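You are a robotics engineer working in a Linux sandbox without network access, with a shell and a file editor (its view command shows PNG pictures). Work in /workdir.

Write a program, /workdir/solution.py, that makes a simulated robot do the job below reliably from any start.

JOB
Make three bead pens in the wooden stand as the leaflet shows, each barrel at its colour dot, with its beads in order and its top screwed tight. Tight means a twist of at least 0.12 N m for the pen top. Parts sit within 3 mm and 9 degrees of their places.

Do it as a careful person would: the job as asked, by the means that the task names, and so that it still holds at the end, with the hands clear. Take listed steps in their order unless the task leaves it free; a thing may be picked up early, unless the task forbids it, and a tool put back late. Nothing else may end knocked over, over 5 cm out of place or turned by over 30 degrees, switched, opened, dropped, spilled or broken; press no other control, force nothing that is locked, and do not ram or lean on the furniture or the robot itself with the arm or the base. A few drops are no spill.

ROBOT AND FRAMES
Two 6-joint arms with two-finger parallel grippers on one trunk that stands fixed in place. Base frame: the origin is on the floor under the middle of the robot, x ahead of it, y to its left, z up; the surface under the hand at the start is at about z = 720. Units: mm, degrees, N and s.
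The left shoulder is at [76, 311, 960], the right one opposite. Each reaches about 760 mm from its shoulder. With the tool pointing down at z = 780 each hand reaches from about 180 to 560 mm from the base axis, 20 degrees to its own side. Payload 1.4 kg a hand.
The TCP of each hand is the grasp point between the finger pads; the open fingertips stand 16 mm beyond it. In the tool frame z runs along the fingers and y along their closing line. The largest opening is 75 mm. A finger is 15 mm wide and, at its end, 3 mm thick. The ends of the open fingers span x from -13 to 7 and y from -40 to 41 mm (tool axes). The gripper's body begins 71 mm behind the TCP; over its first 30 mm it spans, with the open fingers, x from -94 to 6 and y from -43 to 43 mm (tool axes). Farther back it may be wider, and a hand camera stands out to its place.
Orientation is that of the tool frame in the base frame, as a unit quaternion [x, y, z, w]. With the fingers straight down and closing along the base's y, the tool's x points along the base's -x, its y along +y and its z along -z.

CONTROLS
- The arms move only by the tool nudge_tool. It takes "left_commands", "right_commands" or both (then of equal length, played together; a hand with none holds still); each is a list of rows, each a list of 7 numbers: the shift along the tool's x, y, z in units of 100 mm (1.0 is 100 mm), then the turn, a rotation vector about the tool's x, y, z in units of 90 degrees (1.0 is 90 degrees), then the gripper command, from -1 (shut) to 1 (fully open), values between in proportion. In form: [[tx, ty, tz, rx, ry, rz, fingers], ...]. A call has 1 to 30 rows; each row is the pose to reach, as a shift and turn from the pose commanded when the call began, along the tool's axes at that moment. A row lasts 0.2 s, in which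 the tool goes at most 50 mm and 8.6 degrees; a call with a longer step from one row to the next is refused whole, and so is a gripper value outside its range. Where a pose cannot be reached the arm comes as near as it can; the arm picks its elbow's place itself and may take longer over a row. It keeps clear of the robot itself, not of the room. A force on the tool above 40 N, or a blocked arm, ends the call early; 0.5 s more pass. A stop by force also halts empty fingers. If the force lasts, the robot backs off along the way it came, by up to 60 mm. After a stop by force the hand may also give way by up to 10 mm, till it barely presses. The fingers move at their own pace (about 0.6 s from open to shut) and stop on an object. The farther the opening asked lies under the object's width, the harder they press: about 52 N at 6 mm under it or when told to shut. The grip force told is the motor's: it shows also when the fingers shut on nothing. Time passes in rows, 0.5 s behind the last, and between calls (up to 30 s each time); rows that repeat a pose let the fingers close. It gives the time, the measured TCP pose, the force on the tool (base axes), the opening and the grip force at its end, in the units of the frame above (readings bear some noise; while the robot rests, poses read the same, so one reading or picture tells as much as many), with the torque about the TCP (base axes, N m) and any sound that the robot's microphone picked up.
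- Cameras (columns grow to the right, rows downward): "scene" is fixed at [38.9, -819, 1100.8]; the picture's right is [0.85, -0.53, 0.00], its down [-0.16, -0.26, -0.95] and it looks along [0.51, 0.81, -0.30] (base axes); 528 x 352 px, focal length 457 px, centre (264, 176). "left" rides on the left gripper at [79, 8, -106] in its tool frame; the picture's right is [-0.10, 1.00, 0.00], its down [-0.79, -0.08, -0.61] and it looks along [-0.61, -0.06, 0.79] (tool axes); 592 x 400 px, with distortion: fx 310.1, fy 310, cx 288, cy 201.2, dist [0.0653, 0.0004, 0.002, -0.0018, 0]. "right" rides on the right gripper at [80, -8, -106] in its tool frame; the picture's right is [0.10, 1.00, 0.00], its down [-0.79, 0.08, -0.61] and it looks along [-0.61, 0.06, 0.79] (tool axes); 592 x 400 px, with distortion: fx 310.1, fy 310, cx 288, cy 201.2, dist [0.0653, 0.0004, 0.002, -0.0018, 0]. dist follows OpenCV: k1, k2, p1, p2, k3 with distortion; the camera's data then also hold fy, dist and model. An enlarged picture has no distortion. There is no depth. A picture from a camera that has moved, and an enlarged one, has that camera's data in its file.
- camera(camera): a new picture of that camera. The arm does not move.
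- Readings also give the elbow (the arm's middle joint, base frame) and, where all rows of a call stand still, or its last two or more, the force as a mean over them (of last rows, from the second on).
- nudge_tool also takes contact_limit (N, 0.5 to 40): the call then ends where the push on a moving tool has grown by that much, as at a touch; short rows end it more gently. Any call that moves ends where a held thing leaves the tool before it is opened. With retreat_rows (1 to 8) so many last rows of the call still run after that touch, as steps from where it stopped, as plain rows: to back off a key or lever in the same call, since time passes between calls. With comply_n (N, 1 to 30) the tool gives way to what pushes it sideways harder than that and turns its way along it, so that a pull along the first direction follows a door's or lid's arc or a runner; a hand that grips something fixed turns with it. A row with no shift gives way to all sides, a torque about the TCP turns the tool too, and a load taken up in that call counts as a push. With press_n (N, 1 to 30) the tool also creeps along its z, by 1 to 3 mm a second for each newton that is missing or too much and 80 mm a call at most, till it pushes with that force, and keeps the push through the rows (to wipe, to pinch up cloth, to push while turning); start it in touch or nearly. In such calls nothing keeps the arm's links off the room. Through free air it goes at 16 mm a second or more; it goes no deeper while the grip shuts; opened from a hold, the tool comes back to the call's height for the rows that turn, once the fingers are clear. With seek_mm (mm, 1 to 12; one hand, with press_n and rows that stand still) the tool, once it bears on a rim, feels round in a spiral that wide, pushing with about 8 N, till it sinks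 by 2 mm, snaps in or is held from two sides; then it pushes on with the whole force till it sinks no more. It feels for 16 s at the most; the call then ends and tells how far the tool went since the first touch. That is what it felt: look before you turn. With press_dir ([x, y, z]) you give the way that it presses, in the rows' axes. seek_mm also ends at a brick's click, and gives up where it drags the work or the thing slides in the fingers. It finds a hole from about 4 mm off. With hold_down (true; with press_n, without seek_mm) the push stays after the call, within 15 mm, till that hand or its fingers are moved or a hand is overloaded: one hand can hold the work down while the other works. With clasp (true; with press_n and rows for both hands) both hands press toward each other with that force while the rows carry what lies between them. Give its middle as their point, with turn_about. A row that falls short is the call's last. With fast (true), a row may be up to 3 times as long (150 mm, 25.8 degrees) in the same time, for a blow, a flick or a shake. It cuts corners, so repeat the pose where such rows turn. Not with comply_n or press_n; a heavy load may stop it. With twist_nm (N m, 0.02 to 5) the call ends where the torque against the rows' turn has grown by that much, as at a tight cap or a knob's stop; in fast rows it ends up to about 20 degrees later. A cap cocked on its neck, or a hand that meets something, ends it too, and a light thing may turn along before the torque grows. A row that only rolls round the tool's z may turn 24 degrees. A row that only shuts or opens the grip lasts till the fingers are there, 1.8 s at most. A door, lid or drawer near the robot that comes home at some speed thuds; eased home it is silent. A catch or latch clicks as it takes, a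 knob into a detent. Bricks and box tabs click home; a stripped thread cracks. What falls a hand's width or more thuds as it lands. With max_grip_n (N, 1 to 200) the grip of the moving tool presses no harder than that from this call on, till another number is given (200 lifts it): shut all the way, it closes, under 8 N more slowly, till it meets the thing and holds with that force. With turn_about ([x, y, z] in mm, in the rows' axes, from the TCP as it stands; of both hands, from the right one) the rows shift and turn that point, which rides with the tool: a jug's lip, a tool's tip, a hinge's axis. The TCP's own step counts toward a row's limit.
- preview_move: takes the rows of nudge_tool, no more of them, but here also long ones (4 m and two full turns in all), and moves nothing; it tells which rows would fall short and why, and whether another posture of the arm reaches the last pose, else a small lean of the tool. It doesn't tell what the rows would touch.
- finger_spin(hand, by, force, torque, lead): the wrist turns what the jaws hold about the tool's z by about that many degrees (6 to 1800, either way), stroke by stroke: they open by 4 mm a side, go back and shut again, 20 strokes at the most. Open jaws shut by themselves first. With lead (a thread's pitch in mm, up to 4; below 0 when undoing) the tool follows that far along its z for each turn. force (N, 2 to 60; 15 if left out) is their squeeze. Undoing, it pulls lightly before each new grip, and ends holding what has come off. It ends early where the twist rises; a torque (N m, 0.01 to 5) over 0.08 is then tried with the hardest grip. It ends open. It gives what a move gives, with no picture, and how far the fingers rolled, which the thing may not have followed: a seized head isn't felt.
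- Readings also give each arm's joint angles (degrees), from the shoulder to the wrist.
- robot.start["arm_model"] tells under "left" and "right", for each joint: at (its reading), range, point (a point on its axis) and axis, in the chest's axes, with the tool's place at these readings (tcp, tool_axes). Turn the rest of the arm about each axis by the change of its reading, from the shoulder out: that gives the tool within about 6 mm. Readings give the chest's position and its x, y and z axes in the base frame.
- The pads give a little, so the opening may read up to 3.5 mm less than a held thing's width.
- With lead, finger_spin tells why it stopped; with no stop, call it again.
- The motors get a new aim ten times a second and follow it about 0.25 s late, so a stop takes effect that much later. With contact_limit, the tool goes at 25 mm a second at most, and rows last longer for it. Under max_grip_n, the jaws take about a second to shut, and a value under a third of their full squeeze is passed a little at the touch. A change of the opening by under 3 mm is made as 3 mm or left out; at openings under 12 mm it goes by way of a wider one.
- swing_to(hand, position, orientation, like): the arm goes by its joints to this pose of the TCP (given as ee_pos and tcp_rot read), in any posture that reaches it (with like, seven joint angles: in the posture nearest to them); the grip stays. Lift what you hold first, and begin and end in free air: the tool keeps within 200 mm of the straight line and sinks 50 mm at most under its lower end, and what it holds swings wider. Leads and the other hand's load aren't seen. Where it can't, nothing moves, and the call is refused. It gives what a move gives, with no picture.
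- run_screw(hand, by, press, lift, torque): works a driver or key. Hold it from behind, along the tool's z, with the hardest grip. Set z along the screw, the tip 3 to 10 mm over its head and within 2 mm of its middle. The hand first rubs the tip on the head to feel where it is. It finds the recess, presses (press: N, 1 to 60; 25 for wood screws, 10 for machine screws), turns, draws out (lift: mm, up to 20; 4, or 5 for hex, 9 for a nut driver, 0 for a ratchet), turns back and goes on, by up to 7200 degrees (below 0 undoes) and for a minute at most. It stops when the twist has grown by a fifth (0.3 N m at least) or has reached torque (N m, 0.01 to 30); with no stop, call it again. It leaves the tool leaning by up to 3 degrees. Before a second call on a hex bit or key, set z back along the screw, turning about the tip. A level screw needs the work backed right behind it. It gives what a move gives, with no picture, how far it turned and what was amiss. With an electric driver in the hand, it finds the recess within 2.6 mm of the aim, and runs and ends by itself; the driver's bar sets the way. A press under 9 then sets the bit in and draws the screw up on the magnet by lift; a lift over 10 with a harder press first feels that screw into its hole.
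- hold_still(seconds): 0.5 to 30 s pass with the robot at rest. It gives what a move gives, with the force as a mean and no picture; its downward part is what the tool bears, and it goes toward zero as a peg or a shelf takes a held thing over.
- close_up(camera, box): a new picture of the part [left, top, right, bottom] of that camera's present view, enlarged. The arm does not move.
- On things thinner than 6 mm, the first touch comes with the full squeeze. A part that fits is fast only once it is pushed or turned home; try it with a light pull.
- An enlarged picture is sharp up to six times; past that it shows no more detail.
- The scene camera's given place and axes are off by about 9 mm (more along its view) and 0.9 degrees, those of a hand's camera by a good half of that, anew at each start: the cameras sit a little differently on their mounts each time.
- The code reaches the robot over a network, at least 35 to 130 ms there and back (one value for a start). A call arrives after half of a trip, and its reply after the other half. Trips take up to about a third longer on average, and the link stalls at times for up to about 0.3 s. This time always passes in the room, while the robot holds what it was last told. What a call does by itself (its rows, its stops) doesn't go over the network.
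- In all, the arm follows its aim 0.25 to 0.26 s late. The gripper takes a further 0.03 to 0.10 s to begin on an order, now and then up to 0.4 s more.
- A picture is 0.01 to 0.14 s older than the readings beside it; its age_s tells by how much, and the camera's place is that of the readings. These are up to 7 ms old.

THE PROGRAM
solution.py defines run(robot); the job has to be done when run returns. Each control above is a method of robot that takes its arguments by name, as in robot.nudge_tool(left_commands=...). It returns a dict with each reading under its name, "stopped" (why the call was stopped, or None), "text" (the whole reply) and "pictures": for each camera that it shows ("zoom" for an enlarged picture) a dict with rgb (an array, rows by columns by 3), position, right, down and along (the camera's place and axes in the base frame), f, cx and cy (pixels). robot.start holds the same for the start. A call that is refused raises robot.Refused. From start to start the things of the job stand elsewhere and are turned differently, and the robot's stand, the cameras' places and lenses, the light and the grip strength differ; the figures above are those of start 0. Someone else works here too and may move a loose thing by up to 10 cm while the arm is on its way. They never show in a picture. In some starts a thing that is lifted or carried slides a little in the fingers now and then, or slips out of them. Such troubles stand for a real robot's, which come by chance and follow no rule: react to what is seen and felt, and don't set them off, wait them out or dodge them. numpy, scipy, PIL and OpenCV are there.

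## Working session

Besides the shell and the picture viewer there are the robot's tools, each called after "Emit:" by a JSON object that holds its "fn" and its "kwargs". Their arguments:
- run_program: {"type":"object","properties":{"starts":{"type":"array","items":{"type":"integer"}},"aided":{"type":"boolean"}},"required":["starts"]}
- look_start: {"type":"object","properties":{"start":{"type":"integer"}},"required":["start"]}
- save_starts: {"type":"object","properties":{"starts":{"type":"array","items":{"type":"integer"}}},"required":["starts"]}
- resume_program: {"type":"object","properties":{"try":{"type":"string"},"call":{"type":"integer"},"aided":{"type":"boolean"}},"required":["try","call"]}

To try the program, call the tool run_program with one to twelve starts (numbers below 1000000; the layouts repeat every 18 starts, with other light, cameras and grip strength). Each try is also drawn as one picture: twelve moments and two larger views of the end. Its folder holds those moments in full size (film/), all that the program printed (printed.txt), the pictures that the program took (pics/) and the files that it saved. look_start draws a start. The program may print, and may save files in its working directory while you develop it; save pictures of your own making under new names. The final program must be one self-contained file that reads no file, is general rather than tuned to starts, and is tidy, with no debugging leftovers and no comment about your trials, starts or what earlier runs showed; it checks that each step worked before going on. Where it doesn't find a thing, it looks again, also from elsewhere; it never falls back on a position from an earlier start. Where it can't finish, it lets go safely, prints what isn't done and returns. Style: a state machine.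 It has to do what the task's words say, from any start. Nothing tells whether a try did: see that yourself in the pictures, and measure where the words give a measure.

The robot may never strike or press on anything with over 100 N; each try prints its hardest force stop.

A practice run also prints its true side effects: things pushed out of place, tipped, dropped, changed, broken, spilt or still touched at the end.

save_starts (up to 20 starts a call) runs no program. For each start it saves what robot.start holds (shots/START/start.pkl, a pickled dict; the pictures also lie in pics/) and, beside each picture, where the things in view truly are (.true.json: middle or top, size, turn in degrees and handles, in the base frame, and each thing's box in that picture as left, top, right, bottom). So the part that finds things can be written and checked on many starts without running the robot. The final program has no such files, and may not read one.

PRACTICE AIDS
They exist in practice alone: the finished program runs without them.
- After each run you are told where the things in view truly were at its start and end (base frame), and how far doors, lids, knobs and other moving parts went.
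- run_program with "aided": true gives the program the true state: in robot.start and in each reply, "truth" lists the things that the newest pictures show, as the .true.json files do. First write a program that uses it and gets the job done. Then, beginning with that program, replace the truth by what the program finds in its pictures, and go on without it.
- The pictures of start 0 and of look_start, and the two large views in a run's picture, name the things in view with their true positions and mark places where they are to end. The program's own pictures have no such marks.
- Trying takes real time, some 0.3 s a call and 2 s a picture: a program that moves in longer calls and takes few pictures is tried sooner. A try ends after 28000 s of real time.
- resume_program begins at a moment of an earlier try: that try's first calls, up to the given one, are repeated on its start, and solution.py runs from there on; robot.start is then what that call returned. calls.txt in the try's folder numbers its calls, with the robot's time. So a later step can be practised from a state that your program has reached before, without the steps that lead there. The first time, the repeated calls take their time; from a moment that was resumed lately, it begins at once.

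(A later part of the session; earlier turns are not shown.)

```bash
cd /workdir && cat src/60_survey.py src/80_job.py dev/hooks.py dev/r1.py
```

```text
# ---------------------------------------------------------------- looking round

# Where the cameras look: a point of the board's left half, the hand's swing and tilt, and the distance.
STATIONS = ((-155, 330, 0, 0, 280), (10, 320, -15, 15, 260), (0, 90, 15, 20, 270), (-150, 100, 25, 0, 280),
            (-15, 0, -15, 35, 240))
FAR_STATIONS = ((110, 40, -40, 15, 260), (140, 230, 0, 20, 280), (80, 450, 0, 15, 280), (-110, 520, 10, 0, 280),
                (-170, 230, -30, 0, 230), (-90, 20, -40, 0, 230))


class Scout:
    """Moves the cameras about, and keeps the room and the calibration up with what they show."""

    def __init__(self, robot):
        self.arms = [Arm(robot, side) for side in ("left", "right")]
        self.room = Room(self.arms)
        self.calibration = Calibration(self.arms)
        self.tips = []
        self.views, self.visited = [], []

    # ---- moving

    def travel(self, arm, p, yaw, tilt, **care):
        for _ in range(2):
            if arm.follow(self.room.way_to(arm, p, yaw, tilt, **care)):
                return
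        raise Trouble("the %s arm did not get through" % arm.side)

    def park(self, arm):
        home = np.array([255.0, 410.0 * arm.sign, 960.0])
        if np.linalg.norm(arm.pose()[0] - home) > 25:
            self.travel(arm, home, 20.0 * arm.sign, 5.0)

    def face(self, arm, target, yaw, tilt, distance, **wishes):
        """Brings an arm's camera to bear on a target; tells whether it could."""
        for pose in itertools.islice(self.room.viewpoints(arm, target, yaw, tilt, distance, **wishes), 3):
            try:
                self.travel(arm, *pose)
                return True
            except Trouble:
                continue
        return False

    def azimuth(self, arm, point):
        return heading(point - arm.chain.base)

    # ---- the first survey

    def measure_fingers(self, arm):
        """Notes where the open fingertips show, until they have been seen well twice."""
        if sum(seen.view.arm is arm for seen in self.tips) < 4:
            view = arm.look(2.4, at=arm.locate(HEEL))
            pair = [fingertip(view, side, arm.width) for side in (-1, 1)]
            if all(pair):
                self.tips += pair

    def find_stand(self):
        """Sets the board's rough place from the first sockets that a wide picture shows."""
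        views, found = [], []
        for x, y, tilt in ((290, 200, 8), (350, 150, 20), (240, 150, 0), (380, 300, 20)):
            for arm in self.arms:
                arm.opening = FULL_OPENING
                at = np.array([x, y * arm.sign, 960.0])
                self.travel(arm, at, -20.0 * arm.sign, tilt)
                views.append(arm.look())
                arm.white = mat_colour([view for view in views if view.arm is arm])
                self.measure_fingers(arm)
                found += sockets(views[-1])
            if len(found) >= 2:
                break
        else:
            raise Trouble("the stand is not to be seen")
        offsets = {colour + " socket": (1 - k) * SOCKET_PITCH for k, colour in enumerate(LEAFLET)}
        self.room.origin = np.median([seen.anchor * [1, 1, 0] - [0, offsets[seen.kind], 0] for seen in found], 0)
        return views

    def sweep(self, arm, stations):
        """Pictures of an arm's half of the board, in postures like those of its work."""
        views = []
        self.park(self.room.other(arm))
        for x, y, swing, tilt, distance in stations:
            target = self.room.on_board([x, y * arm.sign, STAND_TOP_Z + 5])
            if self.face(arm, target, self.azimuth(arm, target) + swing * arm.sign, tilt, distance):
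                views += [arm.look()] + [arm.look(2.4, centre=np.array([column, 0])) for column in (172, 412)]
                self.measure_fingers(arm)
        return views

    def survey(self):
        views = self.find_stand()
        for arm in self.arms:
            views += self.sweep(arm, STATIONS)
            arm.white = mat_colour([view for view in views if view.arm is arm and view.f < 400])
        self.calibrate(views)
        self.list_barrels(views)
        self.views, self.visited = views, [part.centre for part in self.room.parts]
        for kind in KINDS:
            self.follow_leads(kind, sum(layers.count(kind) for layers in LEAFLET.values()))

    def calibrate(self, views):
        """Calibrates on the things that are one of a kind, then on all sockets and upright beads."""
        seen = [one for view in views for one in sockets(view) + upright_beads(view)]
        single = [one for one in seen if sum(one.kind in layers for layers in LEAFLET.values()) < 2]
        for chosen, apart, leeway in ((single, np.inf, 2.0), (seen, 7.0, 0.3)):
            self.calibration = Calibration(self.arms)
            for one in self.tips:
                self.calibration.add(one, noise=0.12)
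            groups = self.group(chosen, apart)
            marks = [self.mark(group, leeway) for group in groups]
            self.room.pens = []
            for colour in LEAFLET:
                own = [mark for mark, group in zip(marks, groups) if group[0].kind == colour + " socket"]
                if not own:
                    raise Trouble("the %s dot is not to be seen" % colour)
                self.room.pens.append(Pen(colour, own[0]))
            row = sorted((pen.socket for pen in self.room.pens), key=lambda mark: mark.at[1])
            self.calibration.spans = [(a, b, SOCKET_PITCH) for a, b in zip(row, row[1:])]
            self.calibration.solve(12)
            self.room.align()
            for view in views:
                view.place()
        self.room.parts = [Part(group[0].kind, mark, KINDS[group[0].kind][0].mouth, UP)
                           for mark, group in zip(marks, groups) if group[0].kind in KINDS and len(group) > 1]

    def resting(self, seen):
        """Where the anchor of something seen is, given that it rests on the mat or on the table."""
        at = seen.view.on_level(seen.pixel, seen.anchor[2])
        if seen.kind in KINDS and self.room.off_mat(at) > 3:
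            return seen.view.on_level(seen.pixel, seen.anchor[2] - MAT_Z + TABLE_Z)
        return at

    def group(self, seen, apart):
        """Sorts sightings into groups that show the same thing, the best seen first."""
        groups = []
        for one in sorted(seen, key=lambda one: -one.score):
            for group in groups:
                if group[0].kind == one.kind and np.linalg.norm(self.resting(group[0]) - self.resting(one)) < apart:
                    group.append(one)
                    break
            else:
                groups.append([one])
        return sorted(groups, key=lambda group: -sum(one.score for one in group))

    def mark(self, group, leeway):
        """A new mark for a group of sightings, which go into the calibration."""
        at = np.median([self.resting(one) for one in group], 0)
        at[2] = self.resting(group[0])[2]
        mark = Mark(at, 4.0 if group[0].kind in KINDS and abs(self.room.off_mat(at) - 3) < 4 else leeway)
        for one in group:
            self.calibration.add(one, mark, 0.3 + 0.3 / one.view.scale(at))
        return mark

    def list_barrels(self, views):
        neck = self.room.on_board(RACK + (BARREL_LENGTH - COLLAR) * UP)
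        seen = [one for view in views if view.shows(neck, -60) for one in barrels_near(view, neck)]
        self.room.barrels = []
        for colour in LEAFLET:
            for group in self.group([one for one in seen if one.kind == colour + " barrel"], 7.0)[:1]:
                self.room.barrels.append(Part(colour, self.mark(group, 1.5), axis=UP))
        self.calibration.solve(2)

    # ---- finding beads and tops

    def listed(self, kind):
        return [part for part in self.room.parts if part.kind == kind]

    def nearer_arm(self, point):
        return self.arms[int(point[1] < 0)]

    def follow_leads(self, kind, wanted):
        """Studies the likeliest new places that the latest views show, until enough parts of a kind are listed."""
        if len(self.listed(kind)) >= wanted:
            return True
        seen, rest = [], KINDS[kind][0].height / 2
        for view in self.views:
            view.place()
            places = view.on_level(view.project(likely_places(view, kind)), MAT_Z + rest)
            seen += filter(None, (part_near(view, kind, at, 6) for at in places[self.room.gaps(places) > 0]))
        places = [np.median([self.resting(one) for one in group], 0) for group in self.group(seen, 7.0)]
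        fresh = (at for at in places if all(np.linalg.norm(at - old) > 10 for old in self.visited))
        for at in itertools.islice(fresh, wanted + 3):
            self.study(kind, at)
            if len(self.listed(kind)) >= wanted:
                return True
        return False

    def study(self, kind, at):
        """Looks closely at a place and lists the part that lies there, with the way it lies."""
        arm, shape, sightings = self.nearer_arm(at), KINDS[kind][0], []
        self.visited.append(at)
        self.park(self.room.other(arm))
        for swing in (0, 55, -55):
            if not self.face(arm, at, self.azimuth(arm, at) + swing, 5, 200, sway=(30, 25, 60)):
                continue
            view = arm.look(4, at=at)
            for bead in upright_beads(view):
                if bead.score > 0.4 and np.linalg.norm(self.resting(bead) - at) < 14:
                    dbg('study upright', kind, bead.kind, bead.score)
                    return self.enter([bead], KINDS[bead.kind][0].mouth, UP)
            seen = part_near(view, kind, view.on_level(view.project(at), MAT_Z + shape.height / 2), 9)
            dbg('study', kind, at, seen and seen.score)
            if seen:
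                sightings.append(seen)
                at = self.resting(seen)
            elif swing and not sightings:
                break
        if len(sightings) > 1:
            centre = meeting([plane for seen in sightings for plane in seen.view.planes(seen.pixel)], at)
            dbg('  height', centre[2] - self.room.floor(centre), centre)
            if centre[2] - self.room.floor(centre) > shape.height / 2 - 4.5:
                self.enter(sightings, 0.0, resting_axis(sightings, shape))

    def enter(self, sightings, rise, axis):
        """Lists a part in place of any other that was thought to be there."""
        part = Part(sightings[0].kind, self.mark(sightings, 0.7), rise, axis)
        self.calibration.solve(2)
        self.room.parts = [old for old in self.room.parts if np.linalg.norm(old.centre - part.centre) > 9] + [part]

    def surroundings(self, at):
        """Wide pictures of the table round a point."""
        arm, views = self.nearer_arm(at), []
        self.park(self.room.other(arm))
        for swing in (-25, 25):
            if self.face(arm, at, self.azimuth(arm, at) + swing, 0, 300):
                views.append(arm.look())
        return views

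    def find(self, kind, last_seen):
        """Looks ever farther afield until a part of this kind is listed."""
        searches = [lambda: self.views, lambda: self.surroundings(last_seen * [1, 1, 0] + MAT_Z * UP)]
        searches += [lambda arm=arm, stations=stations: self.sweep(arm, stations)
                     for stations in (STATIONS, FAR_STATIONS) for arm in self.arms]
        for search in searches:
            views = search()
            if views is not self.views:
                self.views, self.visited = views, [part.centre for part in self.room.parts]
            if self.follow_leads(kind, 1):
                return
        raise Trouble("no %s part is to be found" % kind)

    def confirm(self, part, view):
        """Checks in a close view that a part still lies as listed, and refines its place."""
        beads = [bead for bead in upright_beads(view) if bead.kind == part.kind] if part.rise else []
        seen = min(beads, key=lambda bead: np.linalg.norm(bead.anchor - part.mark.at), default=None)
        if seen is None or np.linalg.norm(self.resting(seen) - part.mark.at) > 10:
            seen = part_near(view, part.kind, part.centre, 6)
            dbg('confirm by outline', part.kind, seen and seen.score)
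            if seen is None:
                self.room.parts.remove(part)
                raise Trouble("the %s part is not where it was" % part.kind)
            seen.pixel = view.project(seen.anchor + part.rise * UP)
        at = view.on_level(seen.pixel, part.mark.at[2])
        dbg('confirm', part.kind, seen.score, at - part.mark.at)
        if np.linalg.norm(at - part.mark.at) > 4:
            part.mark = Mark(at, part.mark.leeway)
        self.calibration.add(seen, part.mark, 0.2)
        self.calibration.solve(2)
        view.place()

# ---------------------------------------------------------------- the job, as a state machine

MOST_SETBACKS = 7


class Job(Worker):
    """Each state is a method that returns the next state; any trouble leads to the state recover."""

    def __init__(self, robot):
        super().__init__(robot)
        self.faults = (Trouble, robot.Refused)
        self.pen = self.kind = self.part = self.stance = None
        self.last_seen = None
        self.setbacks = 0
        self.given_up = []

    def run(self):
        state = self.look_round
        while state:
            try:
                dbg('STATE', state.__name__, self.pen and self.pen.colour, self.kind, max(arm.reply['time_s'] for arm in self.arms))
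                HOOK(self, state)
                state = state()
            except self.faults as trouble:
                print("Trouble:", trouble)
                dbg('TROUBLE', trouble)
                self.setbacks += 1
                state = self.recover if self.setbacks < MOST_SETBACKS + 3 else self.finish

    def look_round(self):
        self.survey()
        return self.choose

    def choose(self):
        """Goes by the leaflet: the barrels, the beads layer by layer, the tops, and then the screwing."""
        pens = [pen for pen in self.room.pens if not pen.tight and pen not in self.given_up]
        if not pens:
            return self.finish
        self.pen = min(pens, key=lambda pen: pen.seated + pen.layers)
        self.kind = ("barrel", *LEAFLET[self.pen.colour], None)[self.pen.seated + self.pen.layers]
        self.setbacks, self.last_seen = 0, self.pen.socket.at
        return self.locate

    def locate(self):
        if self.kind is None:
            return self.screw
        if self.kind == "barrel":
            return self.fetch_barrel
        if not self.listed(self.kind):
            self.find(self.kind, self.last_seen)
        return self.fetch

    def fetch_barrel(self):
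        self.part = next((barrel for barrel in self.room.barrels if barrel.kind == self.pen.colour), None)
        grip = self.part and barrel_grip(self.room, self.part, self.pen)
        if not grip:
            raise Trouble("the %s barrel cannot be taken" % self.pen.colour)
        self.park(self.room.other(grip.arm))
        self.take_barrel(self.part, grip)
        return self.place

    def fetch(self):
        """Takes the handiest part of the kind that is due; one that lies badly is first moved."""
        def plan(part):
            grip = part.upright and best_grip(self.room, part, self.pen)
            if grip and grip.cost < 25:
                return grip.cost, self.place, part, grip
            grip = moving_grip(self.room, part)
            return 25 + (grip.cost if grip else np.inf), self.move, part, grip

        _, state, self.part, grip = min(map(plan, self.listed(self.kind)), key=lambda choice: choice[0])
        self.last_seen = self.part.centre
        for _ in range(2):
            if grip is None:
                raise Trouble("the %s part is out of reach" % self.kind)
            dbg('grip', self.kind, state.__name__, grip.arm.side, self.part.centre, grip.yaw, grip.tilt, grip.last_tilt, grip.cost)
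            self.park(self.room.other(grip.arm))
            view = self.reach_for(self.part, grip)
            self.confirm(self.part, view)
            if self.part.shape is not FACETED or not self.part.upright:
                break
            facing = fit_outline(Patch(view, self.part.centre), self.part.centre, FACETED, 2.0)[2]
            if abs(wrap(grip.yaw - facing - 30, 60)) < 13:
                break
            self.part.facing = facing
            _, state, _, grip = plan(self.part)
        else:
            self.reach_for(self.part, grip)
        self.take(self.part, grip)
        return state

    def move(self):
        self.last_seen = self.set_down(self.held.last_tilt, self.pen.socket.at + self.room.axes @ [-85, 0, 0])
        self.study(self.kind, self.last_seen)
        self.setbacks += 1
        return self.locate if self.setbacks < MOST_SETBACKS else self.recover

    def place(self):
        self.last_seen = self.pen.socket.at
        if self.kind == "barrel":
            self.seat(self.pen)
        else:
            self.thread(self.pen)
        return self.check

    def check(self):
        """Looks whether the part has come to its place, with either hand's camera and then from elsewhere."""
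        pen = self.pen
        middle = pen.filled(pen.layers) if pen.seated else pen.neck
        for arm, swing in [(self.watcher, None)] + [(arm, -40) for arm in self.arms]:
            if swing is not None:
                self.park(self.room.other(arm))
                if not self.face(arm, middle, self.azimuth(arm, middle) + swing * arm.sign, 45, 220, ignore=[pen]):
                    continue
            if self.shows_next(pen, arm.look(3.5, at=middle)):
                pen.layers += pen.seated
                pen.seated = True
                return self.choose
        raise Trouble("the %s part is not on the %s pen" % (self.kind, pen.colour))

    def screw(self):
        choices = stances(self.room, self.pen)
        if not choices:
            raise Trouble("the hands cannot both reach the %s pen" % self.pen.colour)
        self.stance = choices[min(self.setbacks // 2, len(choices) - 1)]
        dbg('stance', self.stance.holder.side, self.stance.yaw, self.stance.tilt, self.stance.first, self.stance.last)
        self.park(self.stance.turner)
        self.hold_barrel(self.pen, self.stance)
        self.tighten(self.pen, self.stance)
        self.leave_pen(self.stance)
        self.stance = None
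        return self.choose

    def recover(self):
        """Frees the hands, and tries the step again or gives its pen up."""
        if self.stance:
            stance, self.stance = self.stance, None
            self.leave_pen(stance)
        if self.held:
            self.held.arm.shift(25 * UP, pace=5)
            if self.held.lost:
                self.last_seen, self.held = self.held.arm.pose()[0], None
            elif self.kind == "barrel":
                return self.place
            else:
                return self.move
        if self.pen is None:
            return self.look_round
        if self.setbacks >= MOST_SETBACKS:
            self.given_up.append(self.pen)
            return self.choose
        return self.locate

    def finish(self):
        for arm in self.arms:
            try:
                self.park(arm)
            except self.faults:
                print("The %s hand could not be taken home." % arm.side)
        done = [pen.colour for pen in self.room.pens if pen.tight]
        for colour in LEAFLET:
            if colour not in done:
                print("Not done: the %s pen." % colour)


def run(robot):
    Job(robot).run()

import pickle,time,os,io
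np.set_printoptions(precision=2,suppress=True,linewidth=160)
VIEWS=[]; CALLS=[]; TAG=['']; ARMS={}
_vi=View.__init__
def _vinit(self,arm,q,picture):
    _vi(self,arm,q,picture)
    VIEWS.append(dict(side=arm.side,q=q.copy(),errors=arm.errors.copy(),white=arm.white.copy(),width=arm.width,pic={k:v for k,v in picture.items() if k!='rgb'},t=arm.reply['time_s'],tag=caller(),call=COUNT[0]))
View.__init__=_vinit
COUNT=[0]
_rd=Arm.read
def _read(self,reply):
    _rd(self,reply); p,rot=self.pose()
    if CALLS: CALLS[-1].update(side=self.side,p=p,yt=np.array(yaw_and_tilt(rot)),q=self.q.copy(),aim=self.aim.copy(),aimp=self.true_pose(self.aim)[0],force=self.force,torque=np.array(reply[self.side+'_ft_torque']),w=self.width,sq=self.squeeze)
Arm.read=_read
class Proxy:
    def __init__(s,robot): s._r=robot; s.start=robot.start; s.Refused=robot.Refused
    def __getattr__(s,name):
        f=getattr(s._r,name)
        def g(**k):
            COUNT[0]+=1
            fr=sys._getframe(1); st=[]
            while fr and len(st)<5: st.append(fr.f_code.co_name); fr=fr.f_back
            e=dict(n=COUNT[0],name=name,tag=TAG[0],stack='<'.join(st),rows=len(k.get('left_commands',k.get('right_commands',[])))); CALLS.append(e)
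            r=f(**k)
            e.update(t=r.get('time_s'),stopped=r.get('stopped'),notes=[l for l in r['text'].split('\n') if not l.startswith(('left_','right_','time_s','chest'))][:4] if name not in('close_up','camera') else [],truth=r.get('truth'))
            return r
        return g
import sys
def save_log(robot,**more):
    pickle.dump(dict(views=VIEWS,calls=CALLS,start=START[0],**more),open('log.pkl','wb'))
START=[None]
def wrap_robot(robot):
    START[0]=robot.start; return Proxy(robot)
def _names(): return {id(v):k for k,v in globals().items() if isinstance(v,(type,Shape)) and getattr(v,'__module__','')==View.__module__}
def snap(obj,label=''):
    names=_names()
    class P(pickle.Pickler):
        def persistent_id(s,o):
            if isinstance(o,Proxy): return 'robot'
            if isinstance(o,np.ndarray) and o.ndim==3 and o.dtype==np.uint8: return 'none'
            return names.get(id(o))
    with open('snap_%d.pkl'%COUNT[0],'wb') as f: P(f,4).dump((obj,COUNT[0],START[0]))
    if label: print('snap',COUNT[0],label)
def unsnap(robot,path):
    class U(pickle.Unpickler):
        def persistent_load(s,k): return robot if k=='robot' else None if k=='none' else globals()[k]
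    obj,COUNT[0],START[0]=U(open(path,'rb')).load(); return obj
def show(arm,tag=''):
    p,rot=arm.pose(); r=arm.reply
    print(tag,r['time_s'],arm.side[0],p,np.array(yaw_and_tilt(rot)),'F',arm.force,'w',arm.width,arm.squeeze,r['stopped'] or '')
def tell(robot,name,near,tag=''):
    for cam in ('left','right','scene'):
        T=robot.camera(camera=cam).get('truth') or []
        c=[t for t in T if name in t['name'] and np.linalg.norm(np.array(t['centre'])-near)<35]
        if c: break
    print('  truth',tag,[(t['name'],t['centre'],t['tilt'],t['yaw']) for t in c])
def resume(robot):
    import glob
    for f in sorted(glob.glob('/workdir/runs/*/snap_*.pkl'),key=os.path.getmtime)[::-1][:60]:
        try: obj=unsnap(robot,f)
        except Exception as e: continue
        if all(np.abs(np.array(robot.start[a.side+'_joint angles'])[JOINTS]-a.q).max()<0.6 for a in obj.arms) and abs(max(a.reply['time_s'] for a in obj.arms)-robot.start['time_s'])<3:
            print('resumed',f); return obj
    raise SystemExit('no snapshot')
DBG=[]
def dbg(*a):
    TAG[0]=' '.join(str(x) for x in a[:2] if isinstance(x,str))
    line='%4d '%COUNT[0]+' '.join('%.2f'%x if isinstance(x,(float,np.floating)) else str(np.round(x,1)) if isinstance(x,np.ndarray) else str(x) for x in a)
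    open('dbg.txt','a').write(line+'\n')
def caller():
    fr=sys._getframe(2)
    while fr.f_code.co_name in('look','<listcomp>','<genexpr>','_vinit'): fr=fr.f_back
    return fr.f_code.co_name
def STATE(arm):
    if 'truth' not in arm.reply: return
    v=arm.look(4,at=arm.locate(HEEL)-20*UP); T=CALLS[-1]['truth'] or []; p=arm.locate(HEEL)
    c=[t for t in T if np.linalg.norm(np.array(t['centre'])[:2]-p[:2])<20 and ('top' in t['name'] or 'barrel' in t['name'])]
    dbg('  st',[(t['name'][4],t['centre'],t['foot_top_z'],t['yaw']) for t in c])
def HOOK(job,state): pass
def run(robot):
    robot=wrap_robot(robot); s=Job(robot)
    try:
        s.survey(); snap(s); dbg('surveyed',s.room.origin,[(p.kind,p.axis) for p in s.room.parts if not p.upright],sorted(p.kind[:3] for p in s.room.parts))
        for part in [p for p in s.room.parts if not p.upright]:
            s.kind=part.kind; s.pen=s.room.pens[1]
            for k in range(3):
                g=moving_grip(s.room,part); dbg('move',part.kind,part.centre,g and (g.arm.side,g.yaw,g.tilt,g.last_tilt,g.cost))
                s.park(s.room.other(g.arm)); s.confirm(part,s.reach_for(part,g)); s.take(part,g); n=len(s.room.parts); s.move()
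                if len(s.room.parts)==n: break
                part=s.room.parts[-1]; dbg('now',part.centre,part.axis)
                if part.upright: break
    except Trouble as e: print(e)
    finally:
        save_log(robot)
```

```bash
cd /workdir && cat src/70_work.py dev/data.py dev/ld.py dev/pics.py
```

```text
# ---------------------------------------------------------------- the steps of the work

@dataclass
class Held:
    """A part in a hand, with its middle (a barrel: its foot) and its axis in the tool's frame."""
    arm: Arm
    part: Part
    centre: np.ndarray
    axis: np.ndarray
    width: float
    last_tilt: float
    last_yaw: float

    @property
    def lost(self):
        return self.arm.width < self.width - 4

    @property
    def upright_tilt(self):
        """The tool's tilt at which the part stands upright."""
        return np.degrees(np.arctan2(-self.axis[0], -self.axis[2]))


class Worker(Scout):
    """Takes parts and builds the pens."""

    def __init__(self, robot):
        super().__init__(robot)
        self.held = self.watcher = None

    # ---- taking a bead or a top

    def reach_for(self, part, grip):
        """Opens the hand over a part and looks at it from there."""
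        grip.arm.opening = jaws_for(part.shape)
        self.travel(grip.arm, grip.p + 45 * UP, grip.yaw, grip.tilt)
        return grip.arm.look(3.5, at=part.centre)

    def straddle(self, part, grip):
        """Sets the open fingers down on both sides of a part; gives its middle in the tool's frame."""
        arm = grip.arm
        goal = pinch_poses(self.room, part, np.array([grip.yaw]), np.array([grip.tilt]))[0][0]
        wanted = grip.rot.T @ (part.centre - goal)
        corner = HEEL - [TIP_WIDTH * (grip.tilt < 0), 0, 0]
        arm.go((goal + 20 * UP, grip.yaw, grip.tilt), pace=12)
        for _ in range(3):
            landing = goal + grip.rot @ corner
            arm.hover(landing - 2.5 * UP, grip.rot, corner, 8, 1.2)
            arm.touch_down(corner, landing[2])
            centre = part.centre + np.clip(arm.locate(corner)[2] - landing[2] - 0.5, -7, 3) * UP
            view = arm.look(4, at=centre)
            patch = Patch(view, centre, detail=6.0)
            shift, score, _ = fit_outline(patch, centre, part.shape, 5, frame(part.axis))
            dbg('low', part.kind, score, shift, centre[2] - part.centre[2])
            if score < 0.35:
                break
            p, rot = arm.pose()
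            point = rot.T @ (view.on_level(patch.pixel(shift), centre[2]) - p)
            miss = rot @ (point - wanted) * [1, 1, 0]
            dbg('  miss', turn(UP, -grip.yaw) @ miss)
            if -2.5 < miss @ level(grip.yaw) < (1.5 if part.shape is FLAT else 2.5) and np.linalg.norm(miss) < 3.5:
                return point * [1, 0, 1]
            goal = goal + miss
            arm.dip(-7, corner)
        arm.shift(45 * UP)
        raise Trouble("the %s part did not come between the fingers" % part.kind)

    def take(self, part, grip):
        arm = grip.arm
        centre = self.straddle(part, grip)
        arm.grip(0, max_grip_n=22)
        held = Held(arm, part, centre, arm.pose()[1].T @ part.axis, arm.width, grip.last_tilt, grip.last_yaw)
        dbg('grip', arm.width, arm.squeeze)
        if abs(arm.width - part.shape.width + 1) > 3.5:
            self.let_go(arm, part.shape)
            raise Trouble("the fingers did not close on the %s part" % part.kind)
        self.held = held
        self.room.parts.remove(part)
        arm.shift(10 * UP, pace=4)
        arm.shift(35 * UP)
        self.check_hold()

    def check_hold(self):
        if self.held.lost:
            raise Trouble("the %s part slipped out" % self.held.part.kind)

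    def let_go(self, arm, shape):
        arm.grip(jaws_for(shape))
        arm.shift(12 * UP, pace=5)
        arm.shift(35 * UP)

    def set_down(self, tilt, near):
        """Puts the held bead or top on a free spot of the mat; gives where its middle should be."""
        held, arm, shape = self.held, self.held.arm, self.held.part.shape
        spot, yaw = free_spot(self.room, held, tilt, near)
        rot = attitude(yaw, tilt)
        skin = np.vstack([held.centre + shape.hull() @ frame(held.axis).T, finger_points(arm.width)])
        lowest = held.centre + rot.T @ UP * ((skin - held.centre) @ rot[2]).min()
        dbg('set down', spot, yaw, tilt, rot @ held.axis, lowest - held.centre)
        self.travel(arm, spot + 40 * UP - rot @ lowest, yaw, tilt, load=[np.r_[held.centre, 9]])
        self.check_hold()
        arm.go((spot + 12 * UP - rot @ lowest, yaw, tilt), pace=8)
        arm.touch_down(lowest, spot[2])
        centre = arm.locate(held.centre) * [1, 1, 0] + (spot[2] + shape.height / 2) * UP
        dbg('  down', arm.locate(lowest) - spot, arm.force, arm.width)
        self.held = None
        self.let_go(arm, shape)
        return centre

    # ---- barrels

    def take_barrel(self, barrel, grip):
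        arm = grip.arm
        arm.opening = 32
        self.travel(arm, grip.p + 15 * UP - 40 * level(grip.yaw), grip.yaw, grip.tilt)
        seen = barrel_near(arm.look(3, at=barrel.mark.at - 10 * UP), barrel.kind, barrel.mark.at, 6)
        if not seen:
            self.room.barrels.remove(barrel)
            raise Trouble("the %s barrel is not where it was" % barrel.kind)
        self.calibration.add(seen, barrel.mark, 0.3)
        self.calibration.solve(2)
        goal = barrel.mark.at - BARREL_GRIP * UP
        arm.go((goal, grip.yaw, grip.tilt), pace=8)
        arm.settle(goal, grip.rot, across=1.0, along=2.0)
        arm.grip(0, max_grip_n=200)
        dbg('barrel', barrel.kind, arm.side, grip.yaw, grip.tilt, arm.pose()[0] - goal, arm.width, arm.squeeze)
        if not 6 < arm.width < 11:
            arm.grip(32)
            arm.shift(15 * UP - 40 * level(grip.yaw))
            raise Trouble("the fingers did not close on the %s barrel" % barrel.kind)
        p, rot = arm.pose()
        foot = barrel.mark.at - (BARREL_LENGTH - COLLAR) * UP
        self.held = Held(arm, barrel, rot.T @ (foot - p), rot.T @ UP, arm.width, grip.last_tilt, grip.last_yaw)
        self.room.barrels.remove(barrel)
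        arm.shift(50 * UP, pace=6)
        self.check_hold()

    def measure_barrel(self, pen):
        """Finds where the held barrel is, as against its socket, and how it leans."""
        held, arm, mouth = self.held, self.held.arm, pen.socket.at
        p, rot = arm.pose()
        axis = rot @ held.axis
        end = p + rot @ held.centre + NIB * axis
        views = arm.look(2, at=end + 10 * UP), self.room.other(arm).look(3, at=end - 8 * UP)
        own, side = seen = [barrel_near(view, pen.colour, end, 16, axis, np.arange(-20, 21.0)) for view in views]
        patch = Patch(views[1], mouth, (26, 26))
        place, depth = hole_in(patch, mouth, SOCKET_RADIUS, 12)
        dbg('  foot', place, depth, [s and round(s.score, 2) for s in seen])
        if not all(seen) or depth < 0.4:
            raise Trouble("the %s barrel is not to be seen over its socket" % pen.colour)
        end = meeting(views[0].planes(own.pixel)[:1] + moved(views[1].planes(side.pixel), mouth - patch.room(place)), end)
        axis = unit(meeting([(unit(np.cross(one.view.ray(one.pixel), one.axis)), 0 * UP) for one in seen], axis))
        dbg('  in hand', rot.T @ (end - NIB * axis - p) - held.centre, axis * 57, 'off', end - NIB * axis - mouth)
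        held.centre, held.axis = rot.T @ (end - NIB * axis - p), rot.T @ axis
        return Seen("socket", views[1], patch.pixel(place), mouth, depth)

    def seat(self, pen):
        """Lets the held barrel down into its socket."""
        held, arm, mouth, yaw = self.held, self.held.arm, pen.socket.at, self.held.last_yaw
        rot = attitude(yaw, held.upright_tilt)
        load = [np.r_[held.centre + length * held.axis, 5] for length in range(5, 140, 10)]
        self.travel(arm, mouth + 25 * UP - rot @ held.centre, yaw, held.upright_tilt, load=load)
        self.check_hold()
        self.watch(arm, mouth + 20 * UP, yaw, pen)
        for _ in range(3):
            for _ in range(2):
                socket = self.measure_barrel(pen)
                arm.hover(mouth, attitude(yaw, held.upright_tilt), held.centre, 6, 1.0)
                self.check_hold()
            sunk = arm.sink(arm.locate(held.centre)[2] - mouth[2] + 26, held.centre, patience=2)
            depth = mouth[2] - arm.locate(held.centre)[2]
            dbg(' sunk', sunk, depth, arm.force)
            self.check_hold()
            if depth > NIB + 2:
                break
            arm.dip(-depth - 16, held.centre)
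        else:
            raise Trouble("the %s barrel does not go into its socket" % pen.colour)
        arm.grip(16)
        arm.grip(30)
        self.held = None
        arm.shift(-35 * level(yaw))
        self.calibration.add(socket, pen.socket, 0.4)
        self.calibration.solve(2)

    # ---- threading

    def watch(self, arm, target, yaw, pen):
        """Brings the other hand's camera to look across an arm's heading at a point of a pen."""
        self.watcher = self.room.other(arm)
        if not self.face(self.watcher, target, yaw + 105 * arm.sign, 48, 250, ignore=[pen], sway=(36, 18, 70)):
            raise Trouble("no place to watch the %s pen from" % pen.colour)

    def rod_planes(self, pen, view, tip, bottom):
        """The planes in which a view shows a rod's tip, with the held part's bottom at a height above it."""
        ray = unit(tip - view.at)
        covered = max(7 * -ray[2] / np.hypot(*ray[:2]) + 1.5 - bottom, 0)
        bare = pen.tip[2] - pen.filled(pen.layers)[2]
        planes, reach = [], 8
        if bare - covered < 10:
            shape = KINDS[pen.beads[-1]][0]
            centre = tip - (bare + shape.height / 2) * UP
            patch = Patch(view, centre, (22, 22), 5.0)
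            shift, score, _ = fit_outline(patch, centre, shape, 8)
            dbg('  bead below', score, shift)
            if score > 0.3:
                planes, reach, tip = view.planes(patch.pixel(shift))[:1], 2, tip + patch.room(shift) - centre
        if bare - covered > 3.5:
            seen = rod_near(view, tip - covered * UP, min(bare - covered - 1, 22), reach, end=not covered)
            if seen:
                planes = view.planes(seen.pixel)[:1 if covered else 2]
        if not planes:
            raise Trouble("the rod of the %s pen is not to be seen" % pen.colour)
        return planes

    def finger_offset(self, arm, view, point):
        """By how much the other hand's camera sees an arm's fingers off their readings, and the patch round them."""
        patch = Patch(view, point, (30, 30), 6.0)
        shift, score, outline = finger_near(patch, *arm.pose(), arm.width, 10)
        if score < 0.3:
            raise Trouble("the %s fingers are not to be seen" % arm.side)
        patch.hide(outline)
        return patch.room(shift) - point, patch

    def measure(self, pen, tip):
        """Finds the held part in its hand; gives the rod's tip for the watching arm and for the holding one."""
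        held, arm, shape = self.held, self.held.arm, self.held.part.shape
        p, rot = arm.pose()
        centre, axes = p + rot @ held.centre, frame(rot @ held.axis)
        own, side = arm.look(3.5, at=tip), self.room.other(arm).look(4.2, at=tip - 2 * UP)
        patch = Patch(own, centre, detail=6.0)
        shift, score, _ = fit_outline(patch, centre, shape, 5, axes)
        planes = own.planes(patch.pixel(shift)) if score > 0.35 else []
        centre = meeting(planes + [(rot[:, 1], centre)], centre, (1.5, 1.5, 2.5))
        offset, patch = self.finger_offset(arm, side, centre)
        shift, share, _ = fit_outline(patch, centre + offset, shape, 3, axes)
        planes += moved(side.planes(patch.pixel(patch.flat(centre + offset) + shift)), -offset)
        both = meeting(planes, centre)
        agree = max(abs(normal @ (both - at)) for normal, at in planes)
        if share > 0.2 and agree < 0.6:
            centre = both
        old = held.centre
        held.centre = rot.T @ (centre - p)
        bottom = centre[2] + offset[2] - shape.height / 2 - tip[2]
        planes = self.rod_planes(pen, side, tip, bottom)
        planes += moved(self.rod_planes(pen, own, tip - offset, bottom)[:1], offset)
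        tip = meeting(planes, tip)
        dbg('  measure own %.2f' % score, offset, 'arc %.2f' % share, shift, 'agree %.2f' % agree, 'hold', held.centre - old, 'tip', tip - pen.tip, 'rel', centre + offset - tip - shape.height / 2 * UP)
        return tip, tip - offset

    def line_up(self, pen, rot, tip, search):
        """Brings the held part's bore over a rod's tip; gives that tip as measure does."""
        held, arm = self.held, self.held.arm
        for attempt in range(4):
            tip, target = self.measure(pen, tip)
            goal = target + search + (held.part.shape.height / 2 - 0.5) * UP
            out = arm.locate(held.centre) - goal
            miss = np.linalg.norm(out + out[2] * arm.arc(held.centre))
            if 1.5 < out[2] < 8 and miss < 0.5 + 0.25 * attempt:
                break
            ok = arm.hover(goal, rot, held.centre, 5, 0.45, 1.5)
            dbg('  hover', ok, 'was %.1f' % miss)
            self.check_hold()
        return tip, target

    def thread(self, pen):
        """Puts the held bead or top on a pen's rod."""
        held, arm, shape = self.held, self.held.arm, self.held.part.shape
        half, depth = shape.height / 2, 5.5 if shape is CAP else 8.0
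        tilt = held.upright_tilt
        yaw = threading_yaws(self.room, arm, pen, [tilt])[tilt][0]
        rot, tip = attitude(yaw, tilt), pen.tip
        self.travel(arm, tip + (half + 28) * UP - rot @ held.centre, yaw, tilt, load=[np.r_[held.centre, 9]])
        self.check_hold()
        arm.go((tip + (half + 11) * UP - rot @ held.centre, yaw, tilt), pace=5)
        self.watch(arm, tip, yaw, pen)
        for search in ((0, 0), (0, 0), (1.3, 0), (-1.3, 0), (0, 1), (0, -1)):
            tip, target = self.line_up(pen, rot, tip, turn(UP, yaw) @ np.r_[search, 0])
            ok = arm.sink(arm.locate(held.centre)[2] - half - target[2] + depth, held.centre)
            dbg(' sunk', ok, arm.force)
            self.check_hold()
            tip, target = self.measure(pen, tip)
            miss = target + half * UP - arm.locate(held.centre)
            if np.hypot(*miss[:2]) < 3 and miss[2] > 0.55 * depth:
                break
            arm.dip(-miss[2] - 11, held.centre)
        else:
            raise Trouble("the %s part does not go on the %s pen" % (held.part.kind, pen.colour))
        arm.grip(jaws_for(shape) + 2)
        self.held = None
        arm.shift(30 * UP - 15 * level(yaw))

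    def shows_next(self, pen, view):
        """Whether a view shows the part that a pen was to get next in its place."""
        if not pen.seated:
            return barrel_near(view, pen.colour, pen.neck, 8) is not None
        kind = LEAFLET[pen.colour][pen.layers]
        shape = KINDS[kind][0]
        centre = pen.crown if shape is CAP else pen.filled(pen.layers) + shape.height / 2 * UP
        patch = Patch(view, centre, (22, 22), 5.0)
        shift, score, _ = fit_outline(patch, centre, shape, 6)
        gap = colour_gap(body_colour(patch, shift, 0.4 * shape.width), KINDS[kind][1])
        rod = rod_near(view, centre + (shape.height / 2 - 3) * UP, shape.height - 4, 6, end=False)
        dbg('check', kind, score, shift, 'gap', gap, 'rod', rod and rod.score)
        return score > 0.28 and gap < 0.7

    # ---- screwing

    def hold_barrel(self, pen, stance):
        """Grips a pen's barrel between the stand and its first bead."""
        arm, rot = stance.holder, attitude(stance.yaw, HOLD_TILT)
        arm.opening = 30
        back = 6 * UP - 24 * level(stance.yaw)
        self.travel(arm, pen.waist + back - rot @ HOLD_POINT, stance.yaw, HOLD_TILT)
        self.watch(arm, pen.waist + 15 * UP, stance.yaw, pen)
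        own, side = arm.look(3, at=pen.neck - 10 * UP), stance.turner.look(3, at=pen.waist + back / 2 + 10 * UP)
        necks = [barrel_near(view, pen.colour, pen.neck, 8) for view in (own, side)]
        if not all(necks):
            raise Trouble("the %s barrel is not to be seen" % pen.colour)
        offset, _ = self.finger_offset(arm, side, arm.locate(HOLD_POINT))
        planes = own.planes(necks[0].pixel) + moved(side.planes(necks[1].pixel), -offset)
        waist = meeting(planes, pen.neck) + pen.waist - pen.neck
        arm.go((waist + 4 * UP - rot @ HOLD_POINT, stance.yaw, HOLD_TILT), pace=5)
        ok = arm.settle(waist, rot, HOLD_POINT, across=0.8, along=1.2)
        arm.grip(0, max_grip_n=200)
        dbg('holder', offset, 'waist', waist - pen.waist, ok, arm.locate(HOLD_POINT) - waist, arm.width, arm.squeeze, arm.force)
        if not 6 < arm.width < 11:
            raise Trouble("the fingers did not close on the %s barrel" % pen.colour)

    def find_top(self, pen, stance):
        """Where the top's middle is, by the bead under it as seen from both ends of the turning hand's stroke."""
        arm, planes = stance.turner, []
        shape = KINDS[pen.beads[-1]][0]
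        bead, above = pen.filled(4) - shape.height / 2 * UP, pen.crown + 22 * UP
        arm.opening = TURN_OPENING
        self.travel(arm, above - attitude(stance.last, stance.tilt) @ stance.point, stance.last, stance.tilt, hands_gap=5)
        for yaw in (stance.last, stance.first):
            arm.pivot(above, stance.point, yaw, stance.tilt)
            view = arm.look(3.5, at=bead)
            patch = Patch(view, bead, (22, 22), 5.0)
            shift, score, _ = fit_outline(patch, bead, shape, 9)
            dbg('  top', score, shift)
            if score < 0.35:
                raise Trouble("the top of the %s pen is not to be seen" % pen.colour)
            planes += view.planes(patch.pixel(shift))
        return meeting(planes, bead, (8, 8, 1.5)) + pen.crown - bead

    def stroke(self, stance, centre, bias, opening):
        """Turns the hand round a top and back; gives the twist and the fingers' opening at the far end."""
        arm = stance.turner
        arm.settle(centre, attitude(stance.first, stance.tilt), stance.point, across=2.0, along=1.8, tries=6)
        arm.pivot(centre, stance.point, stance.last, stance.tilt, opening=opening, max_grip_n=200)
        twist, width = arm.twist(centre), arm.width
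        dbg('stroke', arm.locate(stance.point) - centre, width, arm.squeeze, 'M', twist, arm.force, [l[:80] for l in arm.reply['text'].split('\n') if not l.startswith(('left','right','chest','time'))])
        STATE(arm)
        arm.pivot(centre + bias, stance.point, stance.first, stance.tilt, opening=TURN_OPENING)
        bias += 0.5 * np.clip(centre - arm.locate(stance.point), -3, 3)
        return twist, width

    def tighten(self, pen, stance):
        """Turns a top stroke by stroke, until it has long taken more than the twist asked for."""
        arm, bias, sweep = stance.turner, np.zeros(3), stance.first - stance.last
        centre = self.find_top(pen, stance)
        arm.hover(centre, attitude(stance.first, stance.tilt), stance.point, 0, 1.2, 1.5)
        twists, firm = [self.stroke(stance, centre, bias, TURN_OPENING)[0] for _ in range(2)], 0
        for _ in range(int(MOST_TURN / sweep)):
            twist, width = self.stroke(stance, centre, bias, 0)
            if abs(width - CAP.width + 1) > 2:
                raise Trouble("the fingers did not close on the top of the %s pen" % pen.colour)
            if twist - np.mean(twists[:2]) > TIGHT:
                firm += 1
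            if firm >= max(3, 230 / sweep):
                pen.tight = True
                return
        raise Trouble("the top of the %s pen does not get tight" % pen.colour)

    def leave_pen(self, stance):
        """Takes both hands off a pen."""
        stance.turner.grip(TURN_OPENING)
        stance.turner.shift(40 * UP)
        self.park(stance.turner)
        stance.holder.grip(24)
        stance.holder.shift(6 * UP - 30 * level(stance.yaw), pace=6)
        self.park(stance.holder)
import sys,pickle,glob,json,os
import numpy as np
from PIL import Image
sys.path.insert(0,'/workdir')
def build(extra=()):
    src=''.join(open(f).read() for f in sorted(glob.glob('/workdir/src/[0-8]*.py'))+list(extra))
    open('/tmp/S_%d.py'%os.getpid(),'w').write(src)
    import importlib.util
    sp=importlib.util.spec_from_file_location('S','/tmp/S_%d.py'%os.getpid()); m=importlib.util.module_from_spec(sp); sys.modules['S']=m; sp.loader.exec_module(m)
    return m
class Fake:
    class Refused(Exception): pass
    def __init__(s,start): s.start=start
def truth(n):
    out={}
    for f in glob.glob('/workdir/shots/%d/pics/*.true.json'%(n%18)):
        for t in json.load(open(f))['things']:
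            out[(t['name'],tuple(t['centre']))]=t
    return list(out.values())
def load(S,folder,own=False):
    L=pickle.load(open(folder+'/log.pkl','rb'))
    for pic in L['start']['pictures'].values():
        if pic['rgb'] is None: pic['rgb']=np.zeros((400,592,3),np.uint8)
    robot=Fake(L['start'])
    arms={h:S.Arm(robot,h) for h in ('left','right')}
    files=sorted(glob.glob(folder+'/pics/*_zoom.png'),key=lambda f:int(os.path.basename(f).split('_')[0]))
    views=[]
    for f,v in zip(files[-len(L['views']):],L['views']):
        pic=dict(v['pic'],rgb=np.array(Image.open(f).convert('RGB')))
        if own: arms[v['side']].errors=v['errors']; arms[v['side']].white=v['white']
        w=S.View(arms[v['side']],v['q'],pic); w.tag=v['tag']; w.file=f; w.width=v['width']; w.meta=v
        views.append(w)
    return L,arms,views
def calibrated(S,n):
    L,arms,views=load(S,'/workdir/runs/011_start%d'%n)
    for h in arms: arms[h].white=S.mat_colour([v for v in views if v.arm.side==h and v.tag=='wide'])
    seen=[]; tips=[]
    for v in views:
        if v.tag=='tips': tips+=[S.fingertip(v,s,v.width) for s in (-1,1)]
        else: seen+=S.sockets(v)+(S.upright_beads(v))
    for gate in (1000,8):
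        cal=S.Calibration(list(arms.values()))
        for s in tips:
            if s: cal.add(s,None,0.1)
        marks=[]
        for s in seen:
            if gate>100 and s.kind in('white','gold'): continue
            s.view.place(); s.anchor=s.view.on_level(s.pixel,s.anchor[2])
            near=[m for k,m in marks if k==s.kind and np.linalg.norm(m.at-s.anchor)<gate]
            if not near: marks.append((s.kind,S.Mark(s.anchor,0.3))); near=[marks[-1][1]]
            cal.add(s,near[0],0.4 if s.view.tag=='tile' else 0.6)
        cal.solve(12)
    for v in views: v.place()
    return arms,views,marks,cal
import sys,time; sys.path.insert(0,'/workdir/dev')
from data import *
S=build(); S.dbg=lambda *a:None
np.set_printoptions(precision=1,suppress=True,linewidth=200)
def surveyed(run):
    L,arms,views=load(S,'/workdir/runs/'+run)
    s=S.Worker(Fake(L['start'])); s.arms[:]=[arms['left'],arms['right']]
    tips=[v for v in views if v.tag=='measure_fingers']
    vs=[v for v in views if v.tag in('sweep','find_stand')]
    for a in s.arms: a.white=S.mat_colour([v for v in vs if v.arm is a and v.f<400])
    for v in tips:
        pair=[S.fingertip(v,k,v.width) for k in(-1,1)]
        if all(pair): s.tips+=pair
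    T={}
    for c in L['calls'][:52]:
        for t in c.get('truth') or []: T[t['name'],tuple(np.round(np.array(t['centre'])/6))]=t
    T=list(T.values()); stand=np.mean([t['centre'] for t in T if 'barrel' in t['name']],0)-[80,-270,0]; stand[2]=0
    s.room.origin=stand
    s.calibrate(vs); s.list_barrels(vs)
    return s,vs,T,stand
if __name__=='__main__':
  for run in sys.argv[1:]:
    s,vs,T,stand=surveyed(run); room=s.room
    t0=time.time(); seen=[]; n=0
    for v in vs:
        for p in S.lumps(v):
            if room.gaps(p[None])[0]<3: continue
            n+=1; seen+=[x for x in (S.top_near(v,p,5),S.ball_near(v,p,5)) if x]
    print(run,n,len(seen),'%.1fs'%(time.time()-t0),sorted(p.kind[:2] for p in room.parts))
    for p in room.parts:
        at=room.local(p.centre); t=min(T,key=lambda t:np.linalg.norm(t['centre']-stand-at))
        k=sum(x[3] is p.mark for x in s.calibration.sightings)
        if np.linalg.norm(t['centre']-stand-at)>3 or 'bead' not in t['name'] or k<3: print('   part',p.kind,k,at,t['name'],t['centre']-stand,t['tilt'])
    print('   truth',[(t['name'][:5],(t['centre']-stand).tolist(),t['tilt']) for t in T if 'top' in t['name'] or t['tilt']>10])
    for g in s.group(seen,7.0)[:9]:
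        at=meet=S.meeting([pl for x in g for pl in x.view.planes(x.pixel)],s.resting(g[0]),(8,8,3))
        at=room.local(at); t=min(T,key=lambda t:np.linalg.norm(t['centre']-stand-at))
        print('    ',g[0].kind,len(g),len({tuple(x.view.q) for x in g}),'%.2f %.2f'%(g[0].score,sum(x.score for x in g)),at,t['name'] if np.linalg.norm(t['centre']-stand-at)<8 else '-')
import sys,pickle,glob,os,re
sys.path.insert(0,'/workdir')
from PIL import Image,ImageDraw
run,pat=sys.argv[1],sys.argv[2]; cols=int(sys.argv[3]) if len(sys.argv)>3 else 4; sc=float(sys.argv[4]) if len(sys.argv)>4 else 0.6
L=pickle.load(open('/workdir/runs/%s/log.pkl'%run,'rb'))
files=sorted(glob.glob('/workdir/runs/%s/pics/*_zoom.png'%run),key=lambda f:int(os.path.basename(f).split('_')[0]))[-len(L['views']):]
it=[(f,v) for f,v in zip(files,L['views']) if re.search(pat,'%d %s'%(v['call'],v['tag']))]
w,h=int(592*sc),int(400*sc); W=Image.new('RGB',(w*min(cols,len(it)),h*((len(it)+cols-1)//cols))); d=ImageDraw.Draw(W)
for k,(f,v) in enumerate(it):
    W.paste(Image.open(f).convert('RGB').rotate(180).resize((w,h),Image.LANCZOS),(k%cols*w,k//cols*h)); d.text((k%cols*w+2,k//cols*h+2),'%d %s %s'%(v['call'],v['side'][0],v['tag']),fill=(255,0,0))
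W.save('/tmp/m.png'); print(len(it))
```

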